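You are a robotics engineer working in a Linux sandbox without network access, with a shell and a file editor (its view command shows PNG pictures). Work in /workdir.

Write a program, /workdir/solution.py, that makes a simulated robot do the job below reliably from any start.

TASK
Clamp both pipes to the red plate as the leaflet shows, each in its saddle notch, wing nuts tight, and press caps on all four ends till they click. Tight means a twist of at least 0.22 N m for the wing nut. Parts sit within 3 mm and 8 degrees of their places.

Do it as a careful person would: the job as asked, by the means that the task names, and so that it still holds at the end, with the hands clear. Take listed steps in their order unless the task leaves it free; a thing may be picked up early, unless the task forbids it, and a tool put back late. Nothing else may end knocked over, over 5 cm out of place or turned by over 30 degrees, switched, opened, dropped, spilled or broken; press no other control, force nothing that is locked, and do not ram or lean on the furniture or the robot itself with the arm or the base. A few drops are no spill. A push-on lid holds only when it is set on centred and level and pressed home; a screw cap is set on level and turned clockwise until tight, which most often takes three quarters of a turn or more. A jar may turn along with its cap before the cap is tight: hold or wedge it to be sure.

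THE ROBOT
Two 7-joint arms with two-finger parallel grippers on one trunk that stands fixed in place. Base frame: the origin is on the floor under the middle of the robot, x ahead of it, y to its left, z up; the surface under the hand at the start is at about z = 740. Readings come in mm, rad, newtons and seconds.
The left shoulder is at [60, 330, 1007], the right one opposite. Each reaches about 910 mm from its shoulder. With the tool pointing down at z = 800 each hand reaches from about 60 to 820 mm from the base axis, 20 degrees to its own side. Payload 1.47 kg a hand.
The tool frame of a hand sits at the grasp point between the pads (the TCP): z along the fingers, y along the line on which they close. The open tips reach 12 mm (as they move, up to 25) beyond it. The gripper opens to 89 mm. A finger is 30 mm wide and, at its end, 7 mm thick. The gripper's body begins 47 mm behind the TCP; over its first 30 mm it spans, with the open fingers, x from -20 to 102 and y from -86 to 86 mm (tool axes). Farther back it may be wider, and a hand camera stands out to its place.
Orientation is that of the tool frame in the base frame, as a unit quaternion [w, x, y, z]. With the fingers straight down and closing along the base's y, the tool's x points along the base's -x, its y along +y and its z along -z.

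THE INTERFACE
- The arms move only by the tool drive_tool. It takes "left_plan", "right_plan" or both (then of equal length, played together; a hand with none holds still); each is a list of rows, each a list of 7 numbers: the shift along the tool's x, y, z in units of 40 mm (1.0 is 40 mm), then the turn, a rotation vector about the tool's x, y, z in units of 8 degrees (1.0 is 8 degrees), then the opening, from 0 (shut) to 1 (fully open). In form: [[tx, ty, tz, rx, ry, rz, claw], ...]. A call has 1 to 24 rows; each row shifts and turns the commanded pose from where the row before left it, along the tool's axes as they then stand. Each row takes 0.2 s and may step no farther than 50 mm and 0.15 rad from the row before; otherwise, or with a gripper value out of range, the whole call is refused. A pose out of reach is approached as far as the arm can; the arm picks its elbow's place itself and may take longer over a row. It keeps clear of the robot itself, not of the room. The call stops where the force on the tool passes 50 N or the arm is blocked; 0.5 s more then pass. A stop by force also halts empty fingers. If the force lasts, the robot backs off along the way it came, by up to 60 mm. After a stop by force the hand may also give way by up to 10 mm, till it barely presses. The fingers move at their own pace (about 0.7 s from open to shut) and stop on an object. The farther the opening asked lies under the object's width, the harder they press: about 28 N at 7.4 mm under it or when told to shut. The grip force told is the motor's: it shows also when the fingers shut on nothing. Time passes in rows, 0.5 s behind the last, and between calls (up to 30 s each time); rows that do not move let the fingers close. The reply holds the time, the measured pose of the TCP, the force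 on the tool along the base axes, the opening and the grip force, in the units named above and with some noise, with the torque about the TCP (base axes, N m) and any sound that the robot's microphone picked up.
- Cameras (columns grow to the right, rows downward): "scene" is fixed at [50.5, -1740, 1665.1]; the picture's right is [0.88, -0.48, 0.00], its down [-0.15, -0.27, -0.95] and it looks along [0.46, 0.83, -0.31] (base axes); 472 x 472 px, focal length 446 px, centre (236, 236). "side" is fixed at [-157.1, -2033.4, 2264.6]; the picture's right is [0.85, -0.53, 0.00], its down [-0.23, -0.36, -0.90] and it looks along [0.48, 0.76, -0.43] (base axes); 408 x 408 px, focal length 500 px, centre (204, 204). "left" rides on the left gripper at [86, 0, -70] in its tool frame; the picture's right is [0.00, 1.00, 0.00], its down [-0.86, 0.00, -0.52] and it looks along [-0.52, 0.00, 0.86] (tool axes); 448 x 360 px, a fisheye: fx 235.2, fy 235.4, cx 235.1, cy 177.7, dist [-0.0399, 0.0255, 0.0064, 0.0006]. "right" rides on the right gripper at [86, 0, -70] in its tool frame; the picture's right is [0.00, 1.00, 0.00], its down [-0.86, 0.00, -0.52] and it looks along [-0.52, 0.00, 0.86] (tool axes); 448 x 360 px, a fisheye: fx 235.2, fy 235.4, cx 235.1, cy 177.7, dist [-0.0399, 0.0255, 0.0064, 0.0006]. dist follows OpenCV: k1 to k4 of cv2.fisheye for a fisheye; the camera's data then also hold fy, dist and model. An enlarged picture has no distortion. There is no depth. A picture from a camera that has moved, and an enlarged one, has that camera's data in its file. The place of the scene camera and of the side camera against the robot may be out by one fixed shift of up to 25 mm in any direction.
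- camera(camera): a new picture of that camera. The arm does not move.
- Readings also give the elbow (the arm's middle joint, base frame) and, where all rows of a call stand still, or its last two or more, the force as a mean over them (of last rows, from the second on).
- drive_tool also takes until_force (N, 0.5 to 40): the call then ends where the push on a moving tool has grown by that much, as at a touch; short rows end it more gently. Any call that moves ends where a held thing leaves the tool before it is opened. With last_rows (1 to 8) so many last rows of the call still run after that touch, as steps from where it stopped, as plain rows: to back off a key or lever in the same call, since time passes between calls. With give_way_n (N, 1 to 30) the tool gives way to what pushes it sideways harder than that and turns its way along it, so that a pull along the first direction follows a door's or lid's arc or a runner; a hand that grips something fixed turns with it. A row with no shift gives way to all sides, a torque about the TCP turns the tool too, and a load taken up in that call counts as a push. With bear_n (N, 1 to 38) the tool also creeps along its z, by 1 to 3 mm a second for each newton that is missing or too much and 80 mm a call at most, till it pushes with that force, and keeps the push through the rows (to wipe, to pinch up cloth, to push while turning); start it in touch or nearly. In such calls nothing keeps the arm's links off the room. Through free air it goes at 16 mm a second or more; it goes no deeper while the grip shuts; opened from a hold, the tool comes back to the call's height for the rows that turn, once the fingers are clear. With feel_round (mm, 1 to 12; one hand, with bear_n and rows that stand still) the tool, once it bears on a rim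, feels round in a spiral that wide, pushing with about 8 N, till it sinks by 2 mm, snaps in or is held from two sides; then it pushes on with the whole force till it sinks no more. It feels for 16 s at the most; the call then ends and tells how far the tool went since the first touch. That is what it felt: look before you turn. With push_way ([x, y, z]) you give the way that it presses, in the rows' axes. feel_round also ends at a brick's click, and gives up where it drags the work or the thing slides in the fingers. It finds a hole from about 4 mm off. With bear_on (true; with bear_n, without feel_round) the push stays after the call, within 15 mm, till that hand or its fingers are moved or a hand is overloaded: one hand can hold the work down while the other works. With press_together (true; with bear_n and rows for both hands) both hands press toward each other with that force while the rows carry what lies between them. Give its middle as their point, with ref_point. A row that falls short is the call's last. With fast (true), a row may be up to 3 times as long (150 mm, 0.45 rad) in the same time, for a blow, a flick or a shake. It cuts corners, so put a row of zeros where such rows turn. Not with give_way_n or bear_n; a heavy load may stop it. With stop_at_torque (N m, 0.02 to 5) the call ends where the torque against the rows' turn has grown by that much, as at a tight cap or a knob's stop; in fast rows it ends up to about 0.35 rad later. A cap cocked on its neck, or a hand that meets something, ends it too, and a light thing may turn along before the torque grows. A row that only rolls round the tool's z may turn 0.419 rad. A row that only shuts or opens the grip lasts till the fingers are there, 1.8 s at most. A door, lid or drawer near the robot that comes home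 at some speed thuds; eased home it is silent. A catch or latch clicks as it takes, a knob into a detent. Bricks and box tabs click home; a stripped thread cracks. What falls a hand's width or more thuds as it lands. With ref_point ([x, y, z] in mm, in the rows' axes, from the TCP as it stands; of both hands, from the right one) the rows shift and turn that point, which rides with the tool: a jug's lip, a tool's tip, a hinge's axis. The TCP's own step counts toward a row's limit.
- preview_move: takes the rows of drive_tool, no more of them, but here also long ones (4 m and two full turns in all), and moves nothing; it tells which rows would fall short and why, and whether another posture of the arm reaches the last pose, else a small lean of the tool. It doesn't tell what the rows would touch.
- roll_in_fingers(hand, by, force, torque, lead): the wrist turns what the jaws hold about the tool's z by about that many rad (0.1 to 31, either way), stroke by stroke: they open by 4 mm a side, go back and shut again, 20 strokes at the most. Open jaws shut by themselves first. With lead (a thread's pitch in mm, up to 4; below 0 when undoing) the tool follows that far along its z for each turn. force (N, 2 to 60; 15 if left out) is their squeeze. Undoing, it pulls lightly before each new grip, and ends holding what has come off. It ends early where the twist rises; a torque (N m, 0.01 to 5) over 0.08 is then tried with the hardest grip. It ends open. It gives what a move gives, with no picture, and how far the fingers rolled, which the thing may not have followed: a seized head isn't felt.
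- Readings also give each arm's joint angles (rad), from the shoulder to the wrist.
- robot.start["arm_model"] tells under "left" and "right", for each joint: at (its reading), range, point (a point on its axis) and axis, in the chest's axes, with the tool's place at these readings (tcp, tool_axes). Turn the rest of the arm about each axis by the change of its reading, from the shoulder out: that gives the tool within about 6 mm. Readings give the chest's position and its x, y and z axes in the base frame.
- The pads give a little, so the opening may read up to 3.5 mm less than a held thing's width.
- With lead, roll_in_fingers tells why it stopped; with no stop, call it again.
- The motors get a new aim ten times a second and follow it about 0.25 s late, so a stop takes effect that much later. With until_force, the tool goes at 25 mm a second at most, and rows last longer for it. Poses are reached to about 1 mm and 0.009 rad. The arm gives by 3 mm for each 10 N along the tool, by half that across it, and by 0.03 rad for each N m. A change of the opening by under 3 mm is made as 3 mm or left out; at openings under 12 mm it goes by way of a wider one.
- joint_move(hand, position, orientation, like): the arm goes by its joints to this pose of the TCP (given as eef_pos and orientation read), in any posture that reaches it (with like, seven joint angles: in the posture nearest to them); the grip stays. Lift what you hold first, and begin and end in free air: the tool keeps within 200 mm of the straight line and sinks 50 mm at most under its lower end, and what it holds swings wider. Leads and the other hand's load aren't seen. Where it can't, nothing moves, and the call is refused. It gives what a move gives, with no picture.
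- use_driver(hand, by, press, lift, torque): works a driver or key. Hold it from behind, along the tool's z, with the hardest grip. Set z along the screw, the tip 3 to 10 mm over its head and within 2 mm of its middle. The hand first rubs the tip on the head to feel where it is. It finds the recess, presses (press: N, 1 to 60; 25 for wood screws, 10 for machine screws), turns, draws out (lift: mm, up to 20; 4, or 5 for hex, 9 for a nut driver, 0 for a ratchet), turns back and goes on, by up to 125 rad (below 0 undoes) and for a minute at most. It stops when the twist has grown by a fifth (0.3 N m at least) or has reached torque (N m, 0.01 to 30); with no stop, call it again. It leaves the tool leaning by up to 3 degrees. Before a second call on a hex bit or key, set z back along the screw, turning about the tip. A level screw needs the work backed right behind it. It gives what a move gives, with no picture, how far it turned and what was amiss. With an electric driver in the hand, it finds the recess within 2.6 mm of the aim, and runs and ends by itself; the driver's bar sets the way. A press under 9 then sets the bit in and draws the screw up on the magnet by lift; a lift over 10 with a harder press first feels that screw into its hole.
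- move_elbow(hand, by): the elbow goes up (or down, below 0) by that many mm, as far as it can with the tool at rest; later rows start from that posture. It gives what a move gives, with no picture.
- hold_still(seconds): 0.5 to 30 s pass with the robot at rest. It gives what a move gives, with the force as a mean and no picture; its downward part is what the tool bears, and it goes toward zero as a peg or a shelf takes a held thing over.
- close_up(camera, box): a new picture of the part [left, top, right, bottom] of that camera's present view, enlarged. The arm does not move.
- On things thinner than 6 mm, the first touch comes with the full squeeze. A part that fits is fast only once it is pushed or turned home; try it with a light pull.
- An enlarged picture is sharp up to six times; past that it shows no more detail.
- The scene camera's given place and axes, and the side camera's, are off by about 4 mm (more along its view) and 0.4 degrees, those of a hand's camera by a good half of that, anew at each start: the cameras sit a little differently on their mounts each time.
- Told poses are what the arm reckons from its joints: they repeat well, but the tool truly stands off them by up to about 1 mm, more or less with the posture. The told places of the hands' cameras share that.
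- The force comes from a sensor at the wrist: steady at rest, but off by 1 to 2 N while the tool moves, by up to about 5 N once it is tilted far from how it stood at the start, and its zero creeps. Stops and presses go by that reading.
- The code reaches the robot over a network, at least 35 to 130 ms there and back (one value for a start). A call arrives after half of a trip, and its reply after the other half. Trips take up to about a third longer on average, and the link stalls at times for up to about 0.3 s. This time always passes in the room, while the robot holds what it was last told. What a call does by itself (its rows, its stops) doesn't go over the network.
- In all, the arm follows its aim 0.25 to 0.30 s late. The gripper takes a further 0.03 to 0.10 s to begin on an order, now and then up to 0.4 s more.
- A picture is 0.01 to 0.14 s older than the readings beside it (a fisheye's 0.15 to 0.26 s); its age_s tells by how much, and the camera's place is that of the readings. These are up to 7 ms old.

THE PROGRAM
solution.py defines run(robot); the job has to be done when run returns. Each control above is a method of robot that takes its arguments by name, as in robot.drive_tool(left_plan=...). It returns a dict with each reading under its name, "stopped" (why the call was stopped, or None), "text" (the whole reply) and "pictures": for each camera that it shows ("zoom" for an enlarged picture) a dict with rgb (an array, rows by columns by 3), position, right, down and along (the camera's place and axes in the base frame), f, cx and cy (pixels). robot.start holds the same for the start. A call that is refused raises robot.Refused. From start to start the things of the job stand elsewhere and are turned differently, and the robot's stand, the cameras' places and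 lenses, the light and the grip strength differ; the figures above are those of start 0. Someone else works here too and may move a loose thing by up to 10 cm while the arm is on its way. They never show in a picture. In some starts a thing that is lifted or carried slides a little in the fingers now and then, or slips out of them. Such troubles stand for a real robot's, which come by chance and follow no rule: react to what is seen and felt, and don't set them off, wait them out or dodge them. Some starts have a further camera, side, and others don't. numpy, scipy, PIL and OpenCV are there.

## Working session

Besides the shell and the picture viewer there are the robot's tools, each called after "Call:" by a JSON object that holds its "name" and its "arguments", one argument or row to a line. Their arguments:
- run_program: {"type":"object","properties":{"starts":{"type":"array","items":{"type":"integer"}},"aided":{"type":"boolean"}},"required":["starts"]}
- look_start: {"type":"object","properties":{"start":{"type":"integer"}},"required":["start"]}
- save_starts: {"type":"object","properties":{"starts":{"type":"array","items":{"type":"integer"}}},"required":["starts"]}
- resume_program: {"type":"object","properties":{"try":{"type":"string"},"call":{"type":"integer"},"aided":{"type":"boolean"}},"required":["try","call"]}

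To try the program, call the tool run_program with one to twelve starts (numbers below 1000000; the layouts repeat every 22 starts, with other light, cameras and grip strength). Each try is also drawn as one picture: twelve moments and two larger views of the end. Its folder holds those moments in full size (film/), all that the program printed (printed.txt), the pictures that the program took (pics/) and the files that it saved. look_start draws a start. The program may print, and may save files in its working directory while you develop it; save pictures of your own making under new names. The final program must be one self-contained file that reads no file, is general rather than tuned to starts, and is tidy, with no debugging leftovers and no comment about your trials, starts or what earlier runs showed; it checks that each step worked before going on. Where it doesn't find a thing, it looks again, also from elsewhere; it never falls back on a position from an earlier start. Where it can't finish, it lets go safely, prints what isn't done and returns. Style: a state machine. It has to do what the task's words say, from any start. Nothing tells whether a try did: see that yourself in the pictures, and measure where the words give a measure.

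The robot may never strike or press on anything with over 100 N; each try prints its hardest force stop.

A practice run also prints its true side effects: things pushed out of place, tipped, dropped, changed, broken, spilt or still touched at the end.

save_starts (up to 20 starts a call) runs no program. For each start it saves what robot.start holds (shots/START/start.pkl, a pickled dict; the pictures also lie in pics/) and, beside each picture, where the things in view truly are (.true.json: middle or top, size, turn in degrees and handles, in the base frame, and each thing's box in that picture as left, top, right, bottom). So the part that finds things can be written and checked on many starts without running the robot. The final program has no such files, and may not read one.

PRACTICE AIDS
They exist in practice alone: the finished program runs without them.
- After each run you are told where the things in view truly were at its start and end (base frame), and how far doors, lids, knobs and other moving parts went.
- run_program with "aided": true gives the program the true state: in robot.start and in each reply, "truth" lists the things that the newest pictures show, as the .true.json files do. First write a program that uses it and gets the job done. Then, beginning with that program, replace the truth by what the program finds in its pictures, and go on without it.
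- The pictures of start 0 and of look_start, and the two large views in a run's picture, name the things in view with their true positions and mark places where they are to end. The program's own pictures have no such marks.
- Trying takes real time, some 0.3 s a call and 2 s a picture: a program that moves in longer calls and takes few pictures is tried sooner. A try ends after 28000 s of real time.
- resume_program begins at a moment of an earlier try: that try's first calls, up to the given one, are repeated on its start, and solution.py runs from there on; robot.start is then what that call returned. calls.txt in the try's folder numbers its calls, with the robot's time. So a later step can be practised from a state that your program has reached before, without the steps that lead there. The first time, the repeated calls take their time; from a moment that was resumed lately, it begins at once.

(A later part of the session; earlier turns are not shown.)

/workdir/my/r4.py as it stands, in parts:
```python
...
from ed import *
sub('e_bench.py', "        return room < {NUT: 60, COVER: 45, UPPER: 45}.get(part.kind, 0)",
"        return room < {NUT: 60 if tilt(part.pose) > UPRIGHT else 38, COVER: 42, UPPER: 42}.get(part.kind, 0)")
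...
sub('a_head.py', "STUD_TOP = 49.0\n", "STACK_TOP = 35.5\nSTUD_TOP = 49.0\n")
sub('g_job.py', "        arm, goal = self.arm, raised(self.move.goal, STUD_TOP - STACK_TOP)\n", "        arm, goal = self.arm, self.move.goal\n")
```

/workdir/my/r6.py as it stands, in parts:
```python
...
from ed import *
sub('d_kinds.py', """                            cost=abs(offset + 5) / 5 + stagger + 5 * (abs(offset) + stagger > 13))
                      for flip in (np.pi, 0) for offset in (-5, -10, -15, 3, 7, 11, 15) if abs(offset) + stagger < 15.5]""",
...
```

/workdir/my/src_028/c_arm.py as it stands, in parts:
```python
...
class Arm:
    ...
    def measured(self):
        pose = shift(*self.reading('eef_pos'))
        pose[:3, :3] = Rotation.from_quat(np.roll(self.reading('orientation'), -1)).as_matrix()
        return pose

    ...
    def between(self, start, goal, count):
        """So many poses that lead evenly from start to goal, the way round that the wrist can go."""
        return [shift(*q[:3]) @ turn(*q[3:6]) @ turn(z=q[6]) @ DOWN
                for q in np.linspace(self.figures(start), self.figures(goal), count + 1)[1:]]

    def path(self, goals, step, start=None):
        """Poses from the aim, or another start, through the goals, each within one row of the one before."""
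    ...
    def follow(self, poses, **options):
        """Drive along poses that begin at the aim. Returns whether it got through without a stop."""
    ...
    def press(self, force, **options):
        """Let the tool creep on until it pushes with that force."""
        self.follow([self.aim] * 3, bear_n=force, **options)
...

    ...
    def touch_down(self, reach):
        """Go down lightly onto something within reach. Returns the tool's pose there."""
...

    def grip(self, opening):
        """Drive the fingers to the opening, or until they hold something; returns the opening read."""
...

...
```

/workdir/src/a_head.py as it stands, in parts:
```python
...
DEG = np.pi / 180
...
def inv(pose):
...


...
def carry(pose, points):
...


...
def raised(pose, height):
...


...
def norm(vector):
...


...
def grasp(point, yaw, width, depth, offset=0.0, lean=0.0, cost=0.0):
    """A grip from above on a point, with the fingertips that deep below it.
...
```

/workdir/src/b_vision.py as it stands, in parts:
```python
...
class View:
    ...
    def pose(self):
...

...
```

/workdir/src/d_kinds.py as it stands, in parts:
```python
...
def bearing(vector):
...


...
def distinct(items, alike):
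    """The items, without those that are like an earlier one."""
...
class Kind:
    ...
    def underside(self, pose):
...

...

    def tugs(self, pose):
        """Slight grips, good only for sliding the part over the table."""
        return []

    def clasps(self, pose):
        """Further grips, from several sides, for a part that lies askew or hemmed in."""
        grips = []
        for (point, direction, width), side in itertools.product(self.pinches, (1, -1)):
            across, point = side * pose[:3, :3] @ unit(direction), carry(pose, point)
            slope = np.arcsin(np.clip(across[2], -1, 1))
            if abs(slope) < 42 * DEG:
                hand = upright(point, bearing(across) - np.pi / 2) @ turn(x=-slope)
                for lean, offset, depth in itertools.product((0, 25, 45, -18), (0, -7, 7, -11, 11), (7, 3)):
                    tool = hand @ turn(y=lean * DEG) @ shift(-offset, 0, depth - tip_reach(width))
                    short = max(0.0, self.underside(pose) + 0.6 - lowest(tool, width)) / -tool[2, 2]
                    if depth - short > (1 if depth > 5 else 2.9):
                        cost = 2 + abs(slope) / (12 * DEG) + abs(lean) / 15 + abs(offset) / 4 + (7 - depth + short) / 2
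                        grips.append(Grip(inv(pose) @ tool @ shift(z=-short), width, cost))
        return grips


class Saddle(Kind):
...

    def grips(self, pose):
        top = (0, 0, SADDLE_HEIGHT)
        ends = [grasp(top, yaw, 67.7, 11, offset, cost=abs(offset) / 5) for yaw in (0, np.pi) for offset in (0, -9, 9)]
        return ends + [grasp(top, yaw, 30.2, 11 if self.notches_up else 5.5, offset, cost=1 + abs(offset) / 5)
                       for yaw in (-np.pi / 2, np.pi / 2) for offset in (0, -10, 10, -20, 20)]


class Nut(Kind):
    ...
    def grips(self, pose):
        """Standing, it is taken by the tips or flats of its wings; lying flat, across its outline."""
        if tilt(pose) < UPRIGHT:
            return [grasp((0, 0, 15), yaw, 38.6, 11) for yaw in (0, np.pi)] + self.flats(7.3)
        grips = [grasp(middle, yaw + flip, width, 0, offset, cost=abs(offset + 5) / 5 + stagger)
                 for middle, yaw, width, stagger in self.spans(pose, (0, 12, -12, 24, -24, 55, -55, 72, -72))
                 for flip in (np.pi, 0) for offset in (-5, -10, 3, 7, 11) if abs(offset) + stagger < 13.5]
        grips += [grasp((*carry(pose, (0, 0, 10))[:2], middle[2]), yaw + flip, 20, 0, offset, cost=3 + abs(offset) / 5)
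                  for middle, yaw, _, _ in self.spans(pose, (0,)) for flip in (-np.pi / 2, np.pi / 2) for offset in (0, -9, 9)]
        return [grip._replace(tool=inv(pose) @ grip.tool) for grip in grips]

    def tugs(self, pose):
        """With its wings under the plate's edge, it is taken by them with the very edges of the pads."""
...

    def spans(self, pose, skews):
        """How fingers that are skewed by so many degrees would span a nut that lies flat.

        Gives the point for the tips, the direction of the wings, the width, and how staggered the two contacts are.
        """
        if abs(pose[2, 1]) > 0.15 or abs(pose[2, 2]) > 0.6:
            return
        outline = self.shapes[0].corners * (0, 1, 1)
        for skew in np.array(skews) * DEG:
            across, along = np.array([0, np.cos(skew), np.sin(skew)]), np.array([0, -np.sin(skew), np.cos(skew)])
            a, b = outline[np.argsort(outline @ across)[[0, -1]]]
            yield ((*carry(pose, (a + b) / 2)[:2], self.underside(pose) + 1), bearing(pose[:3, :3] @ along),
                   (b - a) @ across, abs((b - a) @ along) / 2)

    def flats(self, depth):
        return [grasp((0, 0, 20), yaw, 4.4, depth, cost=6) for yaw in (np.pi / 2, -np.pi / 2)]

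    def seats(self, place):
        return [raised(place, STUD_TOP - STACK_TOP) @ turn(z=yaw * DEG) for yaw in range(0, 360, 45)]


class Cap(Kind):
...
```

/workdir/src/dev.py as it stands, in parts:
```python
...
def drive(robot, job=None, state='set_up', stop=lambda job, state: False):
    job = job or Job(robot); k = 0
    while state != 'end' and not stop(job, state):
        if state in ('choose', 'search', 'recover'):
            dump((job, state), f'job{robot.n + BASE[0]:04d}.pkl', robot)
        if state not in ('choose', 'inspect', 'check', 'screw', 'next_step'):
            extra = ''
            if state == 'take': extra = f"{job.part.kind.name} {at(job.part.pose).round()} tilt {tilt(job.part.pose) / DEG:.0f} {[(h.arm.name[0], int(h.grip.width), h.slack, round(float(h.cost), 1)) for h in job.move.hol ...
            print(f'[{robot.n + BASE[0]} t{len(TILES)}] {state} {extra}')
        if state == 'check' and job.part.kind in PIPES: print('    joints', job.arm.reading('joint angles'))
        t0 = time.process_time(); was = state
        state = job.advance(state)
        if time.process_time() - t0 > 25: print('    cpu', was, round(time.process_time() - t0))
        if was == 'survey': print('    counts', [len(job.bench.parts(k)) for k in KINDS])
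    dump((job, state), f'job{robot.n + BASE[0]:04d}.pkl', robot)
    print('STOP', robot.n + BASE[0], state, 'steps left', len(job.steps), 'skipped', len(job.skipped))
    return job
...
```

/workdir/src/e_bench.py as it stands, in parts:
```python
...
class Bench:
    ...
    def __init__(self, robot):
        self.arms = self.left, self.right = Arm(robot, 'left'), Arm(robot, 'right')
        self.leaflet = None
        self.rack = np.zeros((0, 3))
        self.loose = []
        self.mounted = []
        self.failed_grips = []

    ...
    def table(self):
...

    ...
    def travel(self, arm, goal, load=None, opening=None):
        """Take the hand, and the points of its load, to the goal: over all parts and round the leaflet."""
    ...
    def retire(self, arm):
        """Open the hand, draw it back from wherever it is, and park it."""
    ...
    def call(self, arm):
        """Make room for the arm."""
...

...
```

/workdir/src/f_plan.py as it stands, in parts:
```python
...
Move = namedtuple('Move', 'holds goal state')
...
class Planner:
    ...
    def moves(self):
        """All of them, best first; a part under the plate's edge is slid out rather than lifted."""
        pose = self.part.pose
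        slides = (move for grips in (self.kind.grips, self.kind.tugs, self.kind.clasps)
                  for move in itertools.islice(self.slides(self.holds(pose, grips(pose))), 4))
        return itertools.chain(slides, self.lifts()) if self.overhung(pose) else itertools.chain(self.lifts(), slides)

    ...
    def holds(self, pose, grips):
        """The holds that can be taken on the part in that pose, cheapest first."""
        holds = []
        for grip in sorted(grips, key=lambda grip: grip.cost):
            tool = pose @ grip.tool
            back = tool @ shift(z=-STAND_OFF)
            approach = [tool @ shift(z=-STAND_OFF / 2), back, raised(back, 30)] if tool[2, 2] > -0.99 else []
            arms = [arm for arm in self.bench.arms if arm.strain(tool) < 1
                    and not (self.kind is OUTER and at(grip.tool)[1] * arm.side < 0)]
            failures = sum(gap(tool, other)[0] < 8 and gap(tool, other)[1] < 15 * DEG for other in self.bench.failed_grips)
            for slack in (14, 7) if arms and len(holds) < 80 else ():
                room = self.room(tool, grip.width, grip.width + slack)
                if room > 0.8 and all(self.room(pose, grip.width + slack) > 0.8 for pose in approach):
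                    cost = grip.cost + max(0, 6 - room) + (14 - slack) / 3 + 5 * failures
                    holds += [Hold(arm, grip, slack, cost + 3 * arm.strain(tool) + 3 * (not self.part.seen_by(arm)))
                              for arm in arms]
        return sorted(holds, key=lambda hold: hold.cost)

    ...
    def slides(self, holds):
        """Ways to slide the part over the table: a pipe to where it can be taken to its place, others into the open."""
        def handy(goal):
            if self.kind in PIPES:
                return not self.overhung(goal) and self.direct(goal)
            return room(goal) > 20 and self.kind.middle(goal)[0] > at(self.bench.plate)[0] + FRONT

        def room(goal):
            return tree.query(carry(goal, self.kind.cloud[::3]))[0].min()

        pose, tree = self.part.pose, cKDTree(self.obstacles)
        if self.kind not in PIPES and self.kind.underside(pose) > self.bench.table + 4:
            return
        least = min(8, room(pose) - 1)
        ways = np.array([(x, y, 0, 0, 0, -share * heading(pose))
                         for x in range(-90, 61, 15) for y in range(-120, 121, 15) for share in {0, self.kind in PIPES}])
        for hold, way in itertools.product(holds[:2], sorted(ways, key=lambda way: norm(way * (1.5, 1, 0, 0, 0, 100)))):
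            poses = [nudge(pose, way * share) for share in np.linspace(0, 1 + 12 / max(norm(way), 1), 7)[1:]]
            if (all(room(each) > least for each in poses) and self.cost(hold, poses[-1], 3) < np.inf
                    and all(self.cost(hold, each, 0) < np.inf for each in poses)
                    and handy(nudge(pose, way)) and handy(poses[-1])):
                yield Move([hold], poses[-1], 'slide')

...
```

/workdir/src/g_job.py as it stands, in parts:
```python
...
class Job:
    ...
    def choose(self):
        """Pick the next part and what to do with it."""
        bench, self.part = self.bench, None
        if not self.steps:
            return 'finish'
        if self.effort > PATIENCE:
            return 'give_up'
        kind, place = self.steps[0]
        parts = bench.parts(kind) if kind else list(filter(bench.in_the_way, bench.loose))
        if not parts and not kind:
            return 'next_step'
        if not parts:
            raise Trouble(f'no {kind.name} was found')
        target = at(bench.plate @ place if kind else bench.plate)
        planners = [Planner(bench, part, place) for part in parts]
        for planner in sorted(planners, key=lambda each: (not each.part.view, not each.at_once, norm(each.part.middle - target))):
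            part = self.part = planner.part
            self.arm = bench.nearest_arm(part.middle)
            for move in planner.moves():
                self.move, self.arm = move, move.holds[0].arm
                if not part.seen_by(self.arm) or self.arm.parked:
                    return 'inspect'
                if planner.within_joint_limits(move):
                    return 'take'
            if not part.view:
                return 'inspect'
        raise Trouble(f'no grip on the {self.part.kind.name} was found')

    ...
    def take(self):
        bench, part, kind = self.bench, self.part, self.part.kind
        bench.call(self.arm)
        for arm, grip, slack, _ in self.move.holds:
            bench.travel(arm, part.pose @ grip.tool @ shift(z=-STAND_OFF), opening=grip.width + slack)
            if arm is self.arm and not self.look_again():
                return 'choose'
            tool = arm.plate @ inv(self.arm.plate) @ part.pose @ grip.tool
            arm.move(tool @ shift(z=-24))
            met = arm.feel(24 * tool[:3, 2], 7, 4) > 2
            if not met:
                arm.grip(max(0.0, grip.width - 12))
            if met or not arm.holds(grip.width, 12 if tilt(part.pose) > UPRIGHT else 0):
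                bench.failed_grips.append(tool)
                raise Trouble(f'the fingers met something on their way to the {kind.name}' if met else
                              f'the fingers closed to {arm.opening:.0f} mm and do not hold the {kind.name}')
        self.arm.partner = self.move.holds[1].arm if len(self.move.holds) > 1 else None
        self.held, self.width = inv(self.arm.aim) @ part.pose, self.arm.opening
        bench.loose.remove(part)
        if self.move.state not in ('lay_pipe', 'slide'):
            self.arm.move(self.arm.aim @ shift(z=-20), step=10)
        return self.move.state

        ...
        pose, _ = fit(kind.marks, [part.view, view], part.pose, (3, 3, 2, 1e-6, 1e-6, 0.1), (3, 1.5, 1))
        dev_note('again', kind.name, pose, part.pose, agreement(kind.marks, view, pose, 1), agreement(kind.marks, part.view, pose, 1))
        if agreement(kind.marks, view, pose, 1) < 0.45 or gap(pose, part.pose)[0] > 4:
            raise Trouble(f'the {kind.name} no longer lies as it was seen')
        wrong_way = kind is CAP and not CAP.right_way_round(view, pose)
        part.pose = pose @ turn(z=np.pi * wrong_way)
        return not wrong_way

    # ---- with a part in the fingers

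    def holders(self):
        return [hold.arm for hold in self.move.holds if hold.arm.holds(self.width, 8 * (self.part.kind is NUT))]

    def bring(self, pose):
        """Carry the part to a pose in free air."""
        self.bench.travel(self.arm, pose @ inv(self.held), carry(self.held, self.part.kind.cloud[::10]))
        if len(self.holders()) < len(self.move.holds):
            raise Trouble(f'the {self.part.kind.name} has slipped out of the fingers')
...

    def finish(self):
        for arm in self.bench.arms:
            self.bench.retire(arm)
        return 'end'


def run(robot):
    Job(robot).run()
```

View /workdir/my/a.png

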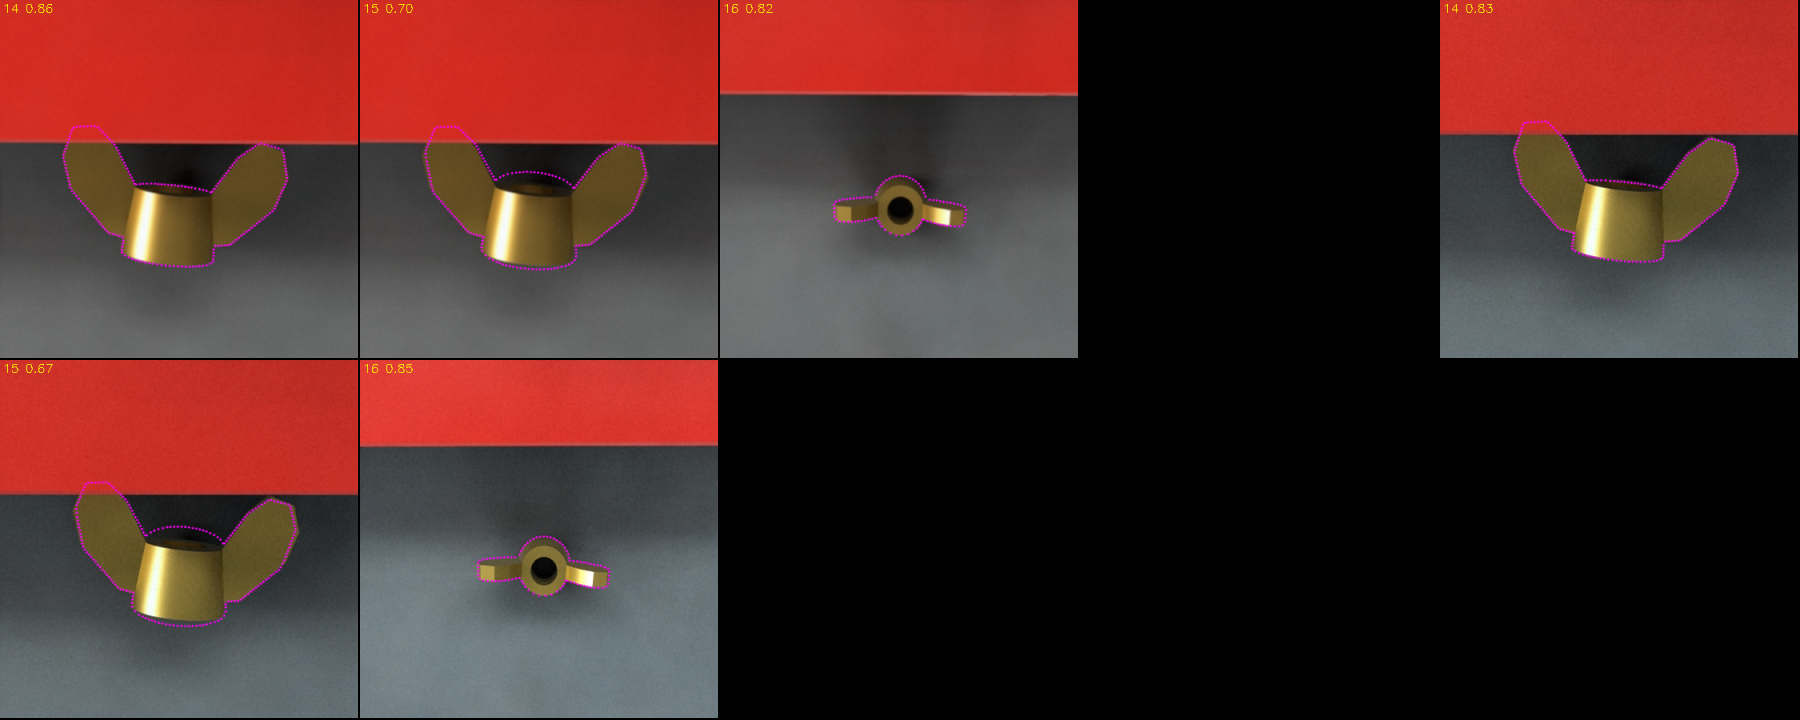

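```bash
cd /workdir/src; cat > /tmp/p.py <<'EOF'
import sys; sys.path.insert(0,'/workdir/my'); from ed import *
between('d_kinds.py','''        grips = [grasp(middle, yaw + flip, width, 0, offset, cost=abs(offset + 5) / 5 + stagger)''','''    def flats(self, depth):''','''        if abs(pose[2, 1]) > 0.15 or abs(pose[2, 2]) > 0.6:
            return []
        outline, tips = self.shapes[0].corners * (0, 1, 1), self.underside(pose) + 1
        grips = [grasp((*carry(pose, (0, 0, 10))[:2], tips), bearing(pose[:3, 2]) + flip, 20, 0, offset, cost=3 + abs(offset) / 5)
                 for flip in (np.pi / 2, -np.pi / 2) for offset in (0, -9, 9)]
        for skew in np.array([0, 12, -12, 24, -24, 55, -55, 72, -72]) * DEG:
            across, along = np.array([0, np.cos(skew), np.sin(skew)]), np.array([0, -np.sin(skew), np.cos(skew)])
            a, b = outline[np.argsort(outline @ across)[[0, -1]]]
            stagger = abs((b - a) @ along) / 2
            middle = (*carry(pose, (a + b) / 2)[:2], tips)
            grips += [grasp(middle, bearing(pose[:3, :3] @ along) + flip, (b - a) @ across, 0, offset,
                            cost=abs(offset + 5) / 5 + stagger)
                      for flip in (np.pi, 0) for offset in (-5, -10, 3, 7, 11) if abs(offset) + stagger < 13.5]
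        return [grip._replace(tool=inv(pose) @ grip.tool) for grip in grips]

''')
between('d_kinds.py','''    def tugs(self, pose):''','''    def clasps(self, pose):''','''    def drags(self, pose):
        """Ways to set the shut fingertips on the part's top, to draw it over the table."""
        cloud = carry(pose, self.cloud)
        top = cloud[cloud[:, 2] > cloud[:, 2].max() - 0.5]
        middle = top.mean(axis=0)
        grips = [grasp(point, quarters * np.pi / 2, 0, 0, offset, cost=8 + quarters % 2 + norm(point - middle) / 10)
                 for point in distinct(sorted(top, key=lambda point: norm(point - middle)), lambda a, b: norm(a - b) < 15)
                 for quarters in (2, 0, 1, 3) for offset in (7, -7)]
        return [grip._replace(tool=inv(pose) @ grip.tool) for grip in grips]

''')
sub('d_kinds.py','''    def grips(self, pose):
        return [grasp((x, side * self.half_span''','''    def drags(self, pose):
        return []

    def grips(self, pose):
        return [grasp((x, side * self.half_span''')
sub('f_plan.py','''        pose = self.part.pose
        slides = (move for grips in (self.kind.grips, self.kind.tugs, self.kind.clasps)
                  for move in itertools.islice(self.slides(self.holds(pose, grips(pose))), 4))
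''','''        pose, kind = self.part.pose, self.kind
        slides = (move for grips in (kind.grips(pose) + kind.drags(pose), kind.clasps(pose))
                  for move in itertools.islice(self.slides(self.holds(pose, grips)), 4))
''',
'''                yield Move([hold], poses[-1], 'slide')''','''                yield Move([hold], poses[-1], 'slide' if hold.grip.width else 'drag')''',
'''self.bench.failed_grips)''','''self.bench.tried_grips)''')
sub('e_bench.py','self.failed_grips = []','self.tried_grips = []')
sub('g_job.py','bench.failed_grips.append(tool)','bench.tried_grips.append(tool)',
'''                    return 'take'
''','''                    return 'drag' if move.state == 'drag' else 'take'
''',
'''    # ---- with a part in the fingers
''','''    def drag(self):
        """Press on the part with the shut fingertips and draw it into the open; a nut may roll onto its foot."""
        arm, part = self.arm, self.part
        self.bench.call(arm)
        tool = part.pose @ self.move.holds[0].grip.tool
        self.bench.tried_grips.append(tool)
        self.bench.travel(arm, raised(tool, 30), opening=0)
        arm.move(raised(tool, 5), step=10)
        arm.touch_down(10)
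        arm.press(4)
        arm.follow(arm.path([self.move.goal @ inv(part.pose) @ arm.aim], 3), bear_n=4)
        arm.aim = arm.measured()
        arm.move(raised(arm.aim, 45), step=15)
        part.pose, part.view = self.move.goal, None
        return 'choose'

    # ---- with a part in the fingers
''',
'''    def finish(self):
        for arm in self.bench.arms:
            self.bench.retire(arm)
        return 'end'
''','''    def finish(self):
        """Look the whole work over once more and draw the hands back."""
        bench = self.bench
        for arm in bench.arms:
            bench.retire(arm)
        return 'end'
''')
sub('dev.py',"if state == 'take': extra","if state in ('take', 'drag'): extra")
EOF
python3 /tmp/p.py && sed -i 's/failed_grips/tried_grips/' t9.py t.py && python3 t9.py; python3 t.py 0 17 19 | cut -c1-200
```

```text
79 True [457.68 -62.4  748.99] [556.55   1.19 766.14]
   drag right 0 14 8.1 8.1 room 9.8 tool [442.7  -61.66 781.94] lean 0 yaw 180 goal [407.41 -61.63 749.28] 1.2
75 True [457.08 -63.06 747.88] [556.64   1.03 766.14]
   drag left 0 14 8.1 8.1 room 10.5 tool [442.09 -62.32 780.82] lean 0 yaw 180 goal [406.8  -62.29 748.17] 1.1
93 True [457.96 -64.09 747.92] [556.64   1.03 766.14]
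   drag left 0 14 8.1 8.1 room 9.6 tool [442.97 -63.33 780.87] lean 0 yaw 180 goal [407.68 -63.31 748.21] 1.0
119 True [458.94 -65.43 748.07] [556.64   1.03 766.14]
   drag right 0 14 8.1 8.1 room 8.8 tool [443.74 -64.61 780.81] lean 0 yaw 180 goal [408.67 -64.59 748.15] 1.0
104 True [461.74 -64.18 747.35] [556.55   1.19 766.14]
   drag left 0 14 8.5 8.1 room 5.6 tool [446.96 -66.38 780.22] lean 0 yaw 180 goal [411.74 -66.42 747.57] 1.1
0 [1, 1, 2, 2, 2, 4, 2] 9s win:R20c10>sl[464, 2]t92 win:L38c3>se[413, -29]t27 win:L38c3>se[434, 204]t27 upp:L67c3>se[513, 265]t0 low:L67c3 low:L67c3 inn:R16c4 out:L16c4R16c14 upp:L67c3 upp:L67c3 cov:L
17 [1, 1, 2, 2, 2, 4, 2] 8s win:R36c12>sl[741, -187]t92 win:R38c8>se[426, 48]t92 win:R31c14>se[423, -83]t92(3s) upp:L30c5>se[475, 87]t0 low:L67c3 low:L67c3>se[417, 263]t0 low:R30c7 inn:R16c5 out:L16c4Traceback (most recent call last):
  File "/workdir/src/t.py", line 12, in <module>
    part=min(cands,key=lambda p:(not Planner(b,p,step.place).at_once,norm(p.middle-(at(b.plate@step.place) if step.place is not None else at(b.plate)))))
  File "/workdir/src/t.py", line 12, in <lambda>
    part=min(cands,key=lambda p:(not Planner(b,p,step.place).at_once,norm(p.middle-(at(b.plate@step.place) if step.place is not None else at(b.plate)))))
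                                     ~~~~~~~^^^^^^^^^^^^^^^^
  File "/workdir/src/f_plan.py", line 27, in __init__
    self.obstacles = bench.obstacles(part)
                     ~~~~~~~~~~~~~~~^^^^^^
  File "/workdir/src/e_bench.py", line 95, in obstacles
    return np.vstack([self.assembly(), self.rack] + [part.cloud for part in self.loose if part is not besides])
                      ~~~~~~~~~~~~~^^
  File "/workdir/src/e_bench.py", line 92, in assembly
    return np.vstack([carry(self.plate, PLATE_CLOUD), self.leaflet] + [part.cloud for part in self.mounted])
                                                                       ^^^^^^^^^^
  File "/workdir/src/d_kinds.py", line 394, in cloud
    return carry(self.pose, self.kind.cloud)
                            ^^^^^^^^^^^^^^^
AttributeError: 'NoneType' object has no attribute 'cloud'
```

View /workdir/runs/030_start41/film.png

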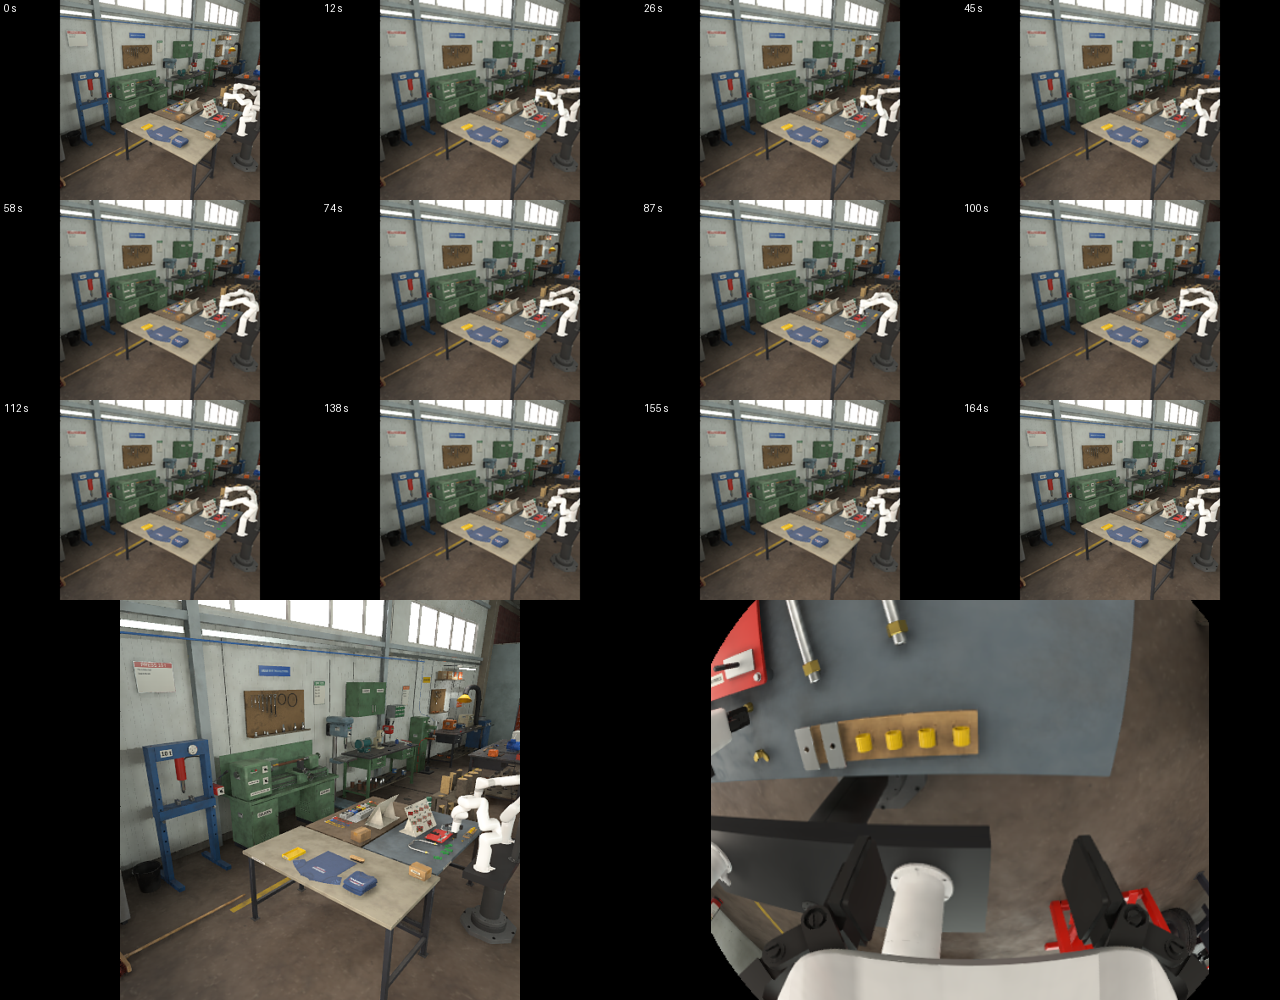

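```bash
cd /workdir; ls runs/030_start41 runs/030_start41/film runs/029_start5/film; cat runs/029_start5/printed.txt; cat runs/029_start12/log.txt | grep -A14 'tighten' | cut -c1-120
```

```text
runs/029_start5/film:
00_0s.png
01_42s.png
02_80s.png
03_143s.png
04_208s.png
05_293s.png
06_416s.png
07_573s.png
08_749s.png
09_925s.png
10_1081s.png
11_1202s.png

runs/030_start41:
calls.txt
film
film.png
job0080.pkl
job0085.pkl
job0086.pkl
log.txt
pics
printed.txt
solution.py
tiles00.png

runs/030_start41/film:
00_0s.png
01_12s.png
02_26s.png
03_45s.png
04_58s.png
05_74s.png
06_87s.png
07_100s.png
08_112s.png
09_138s.png
10_155s.png
11_164s.png
start_cap: the right arm was stopped: stopped in row 24 (right hand): the held thing left the tool; the comman
STOP 726 end steps left 0 skipped 0
[356 t76] tighten 
    0.35 4.50
    0.39 4.50
    0.37 4.50
    0.41 4.50
    0.51 4.50
    check wing nut d [0.15 0.12 0.35] r [  0.     0.   125.12] 0.73
    inspect wing nut True 1.00 0.69
[369 t79] take wing nut [376.   6. 748.] tilt 92 [('l', 38, 14, 0.0)] > set_down [402.  -9. 744.] tilt 27
    again wing nut d [-0.32 -0.07 -0.27] r [0.   0.   0.27] 0.82 1.00
[377 t81] set_down 
    left 3.21
    inspect wing nut True 0.90
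[389 t82] take wing nut [402.  -9. 739.] tilt 0 [('r', 4, 14, 6.0)] > start_nut [511. -84. 816.] tilt 0
    again wing nut d [ 0.19 -0.11  1.19] r [0. 0. 0.] 0.99 0.76
--
[474 t95] tighten 
    0.80 5.80
    check wing nut d [0.49 0.36 0.36] r [   0.     -0.   -119.82] 0.78
    inspect cap True 1.00
[483 t97] take cap [ 381. -264.  760.] tilt 0 [('r', 21, 14, 1.2)] > start_cap [421. 106. 784.] tilt 0
    again cap d [ 0.06 -0.39 -1.36] r [ 0.   -0.   -0.22] 1.00 1.00
    mouth 1.00 0.20
[489 t99] start_cap 
    held cap d [0.11 0.01 0.1 ] r [-0. -0.  0.] 0.88
    hexagon d [0.31 0.49 0.02] r [ 0. -0.  0.] 0.99
    touch d [0.   0.   0.81] r [-0.  0.  0.]
    shove [-20.77  -0.42   0.05] [0. 0. 0.] 
    shove [-17.07  -0.32   0.05] [-0.1 -0.2 -0.2] 
    shove [-12.87   0.58   0.05] [ 0.  -0.4  0.1] 
    shove [-8.67 -1.02  0.15] [ 0.  -0.1  0. ] 
```

```bash
cd /workdir; for d in runs/02[89]_start*; do grep -B1 -A13 'tighten' $d/log.txt | awk -v d=$d '/stroke/{s=$2" h="$3} /^    [0-9.-]+ [0-9.]+$/{t=t" "$1"/"$2} /check wing/{print d, s, t, $0; t=""}' | sed 's/check wing nut//' | cut -c6-170; done
```

```text
028_start0 11 h=0.94  0.30/4.50 0.40/4.50 0.41/4.50 0.44/4.50 0.55/4.50      d [-0.1  -0.06  0.17] r [   0.      0.   -141.77] 0.91
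028_start0 11 h=0.13  0.24/3.80 0.30/4.50 0.36/4.50 0.39/4.50 0.48/4.50      d [ 0.18 -0.32 -0.  ] r [  0.     0.   -79.63] 0.95
028_start1 11 h=0.63  0.26/4.00 0.28/4.50 0.31/4.50 0.36/4.50 0.36/4.50 0.47/4.50      d [ 0.23 -0.23  0.5 ] r [  0.    -0.   120.79] 0.70
028_start1 11 h=0.47  0.24/4.00 0.28/4.50 0.34/4.50 0.44/4.50 0.46/4.50      d [ 0.15 -0.04 -0.03] r [  0.     0.   -82.91] 0.95
028_start2 11 h=1.00  0.27/4.10 0.28/4.30 0.36/4.30 0.49/4.30      d [ 0.45 -0.29  0.34] r [  0.     0.   120.95] 0.74
028_start2 11 h=0.89  0.31/4.10 0.30/4.30 0.39/4.30 0.42/4.30 0.47/4.30      d [0.13 0.18 0.35] r [ -0.    0.  -88.8] 0.96
028_start3 11 h=0.91  0.30/4.00 0.31/4.30 0.43/4.30 0.44/4.30 0.51/4.30      d [ 0.09 -0.57  0.45] r [ -0.    -0.   127.67] 0.66
028_start3 11 h=1.00  0.30/4.30 0.34/4.30 0.37/4.30 0.42/4.30 0.50/4.30      d [0.3  0.02 0.25] r [  0.     0.   -80.34] 0.93
028_start4 11 h=0.55  0.33/4.50 0.32/4.50 0.43/4.50 0.45/4.50 0.47/4.50      d [ 0.35 -0.38  0.11] r [   0.     -0.   -141.85] 0.96
028_start4 11 h=0.86  0.21/3.80 0.23/4.50 0.35/4.50 0.36/4.50 0.42/4.50 0.43/4.50 0.55/4.50      d [0.42 0.15 0.64] r [ -0.     0.   -93.45] 0.95
028_start6 11 h=0.21  0.28/4.00 0.30/4.40 0.41/4.40 0.40/4.40 0.47/4.40      d [ 0.12 -0.32  0.04] r [  0.     0.   -86.24] 0.96
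028_start6 11 h=0.35  0.26/4.00 0.31/4.40 0.36/4.40 0.38/4.40 0.45/4.40 0.53/4.40      d [ 0.28 -0.3   0.2 ] r [  0.     0.   -99.26] 0.96
029_start10 11 h=0.71  0.29/3.90 0.33/4.50 0.34/4.50 0.39/4.50 0.44/4.50 0.47/4.50      d [ 0.33 -0.12 -0.07] r [  -0.      0.   -147.81] 0.94
029_start10 11 h=1.03  0.34/3.90 0.30/3.90 0.38/4.50 0.43/4.50 0.45/4.50 0.49/4.50      d [0.71 0.25 0.51] r [ -0.     0.   -88.35] 0.95
029_start11 11 h=0.47  0.34/4.40 0.36/4.40 0.39/4.40 0.49/4.40      d [ 0.28 -0.34  0.07] r [   0.      0.   -140.18] 0.63
029_start11 11 h=0.68  0.26/4.10 0.32/4.40 0.38/4.40 0.39/4.40 0.44/4.40 0.49/4.40      d [0.54 0.01 0.27] r [  0.     0.   -80.25] 0.95
029_start12 11 h=0.02  0.35/4.50 0.39/4.50 0.37/4.50 0.41/4.50 0.51/4.50      d [0.15 0.12 0.35] r [  0.     0.   125.12] 0.73
029_start12 11 h=0.07  0.80/5.80      d [0.49 0.36 0.36] r [   0.     -0.   -119.82] 0.78
029_start13 11 h=0.81  0.29/4.00 0.30/4.40 0.36/4.40 0.43/4.40 0.48/4.40      d [ 0.3  -0.22 -0.09] r [   0.     -0.   -146.89] 0.95
029_start13 11 h=0.15  0.26/4.00 0.31/4.40 0.39/4.40 0.37/4.40 0.49/4.40      d [ 0.33  0.03 -0.09] r [  -0.     -0.   -172.27] 0.99
029_start14 11 h=0.71  0.25/4.40 0.34/4.40 0.40/4.40 0.45/4.40 0.45/4.40 0.55/4.40      d [-0.02  0.19  0.03] r [   0.     -0.   -145.24] 0.96
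029_start14 11 h=0.84  0.30/4.00 0.32/4.40 0.36/4.40 0.41/4.40 0.43/4.40 0.50/4.40      d [ 0.25 -0.13  0.14] r [  0.     0.   -84.83] 0.95
029_start15 11 h=0.54  0.34/4.40 0.36/4.40 0.44/4.40 0.46/4.40      d [ 0.6   0.87 -0.39] r [   0.     -0.   -141.08] 0.68
029_start15 11 h=0.74  0.30/4.40 0.35/4.40 0.39/4.40 0.41/4.40 0.47/4.40      d [0.29 0.49 0.08] r [ -0.    -0.   -96.09] 0.89
029_start16 11 h=0.15  0.27/4.00 0.33/4.40 0.33/4.40 0.38/4.40 0.49/4.40      d [ 0.64 -0.    0.23] r [ -0.     0.   -84.74] 0.94
029_start16 11 h=0.35  0.23/4.00 0.28/4.40 0.39/4.40 0.43/4.40 0.44/4.40 0.51/4.40      d [0.51 0.3  0.14] r [ -0.     0.   -96.73] 0.94
029_start19 11 h=0.46  0.28/4.30 0.31/4.30 0.38/4.30 0.41/4.30 0.41/4.30 0.50/4.30      d [ 0.24 -0.29 -0.31] r [   0.      0.   -155.07] 0.96
029_start19 11 h=0.11  0.21/3.90 0.27/4.30 0.33/4.30 0.40/4.30 0.44/4.30 0.45/4.30 0.49/4.30      d [ 0.26  0.06 -0.3 ] r [   0.     0.  -153.8] 0.95
029_start5 11 h=0.73  0.34/4.40 0.37/4.40 0.44/4.40 0.46/4.40      d [0.11 0.16 0.4 ] r [   0.     -0.   -132.94] 0.96
029_start5 11 h=0.16  0.27/4.40 0.31/4.40 0.35/4.40 0.38/4.40 0.46/4.40      d [0.34 0.27 0.4 ] r [  0.     0.   -75.42] 0.95
029_start7 11 h=0.47  0.32/4.10 0.36/4.30 0.38/4.30 0.42/4.30 0.49/4.30      d [0.28 0.05 0.15] r [   0.   -0. -145.] 0.94
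029_start7 11 h=0.43  0.28/4.10 0.28/4.30 0.32/4.30 0.38/4.30 0.39/4.30 0.53/4.30      d [0.15 0.03 0.29] r [  0.     0.   -88.04] 0.96
029_start8 11 h=1.00  0.28/4.60 0.33/4.60 0.36/4.60 0.41/4.60 0.49/4.60      d [-0.31 -0.05  0.2 ] r [   0.      0.   -146.39] 0.95
029_start8 11 h=0.49  0.32/4.60 0.29/4.60 0.36/4.60 0.39/4.60 0.48/4.90      d [ 0.34  0.16 -0.13] r [   0.     -0.   -174.29] 0.99
029_start9 11 h=0.37  0.25/4.00 0.31/4.40 0.35/4.40 0.39/4.40 0.44/4.40 0.49/4.40      d [ 0.79  0.02 -0.04] r [  -0.     -0.   -138.49] 0.83
029_start9 13 h=0.26  0.25/4.00 0.28/4.40 0.38/4.40 0.34/4.40 0.50/4.40      d [ 0.36  0.29 -0.19] r [ 0.    0.   35.06] 0.90
```

```bash
cd /workdir; ls; wc -l src/*; cat my/mk.sh; ls runs | tail -20
```

```text
my
pics
runs
shots
solution.py
src
start0
   290 src/a_head.py
   316 src/b_vision.py
   218 src/c_arm.py
   421 src/d_kinds.py
   144 src/dev.py
   308 src/e_bench.py
   165 src/f_plan.py
   484 src/g_job.py
    13 src/off.py
    21 src/t.py
    14 src/t2.py
    22 src/t3.py
     8 src/t4.py
    20 src/t5.py
    18 src/t6.py
     6 src/t7.py
     4 src/t8.py
     8 src/t9.py
    17 src/x1.py
    55 src/x2.py
    38 src/x3.py
    25 src/x4.py
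     3 src/x5.py
     5 src/x6.py
    27 src/x7.py
    11 src/x8.py
    17 src/x9.py
  2678 total
#!/bin/bash
# usage: mk.sh [experiment.py]  (no argument: the final program)
cd /workdir/src
if [ -z "$1" ]; then cat [a-z]_*.py > ../solution.py; else cat [a-z]_*.py dev.py "$1" > ../solution.py; fi
python3 -c "import ast;ast.parse(open('/workdir/solution.py').read())"
028_start19
028_start2
028_start3
028_start4
028_start6
028_start7
029_start10
029_start11
029_start12
029_start13
029_start14
029_start15
029_start16
029_start19
029_start5
029_start7
029_start8
029_start9
030_start19
030_start41
```

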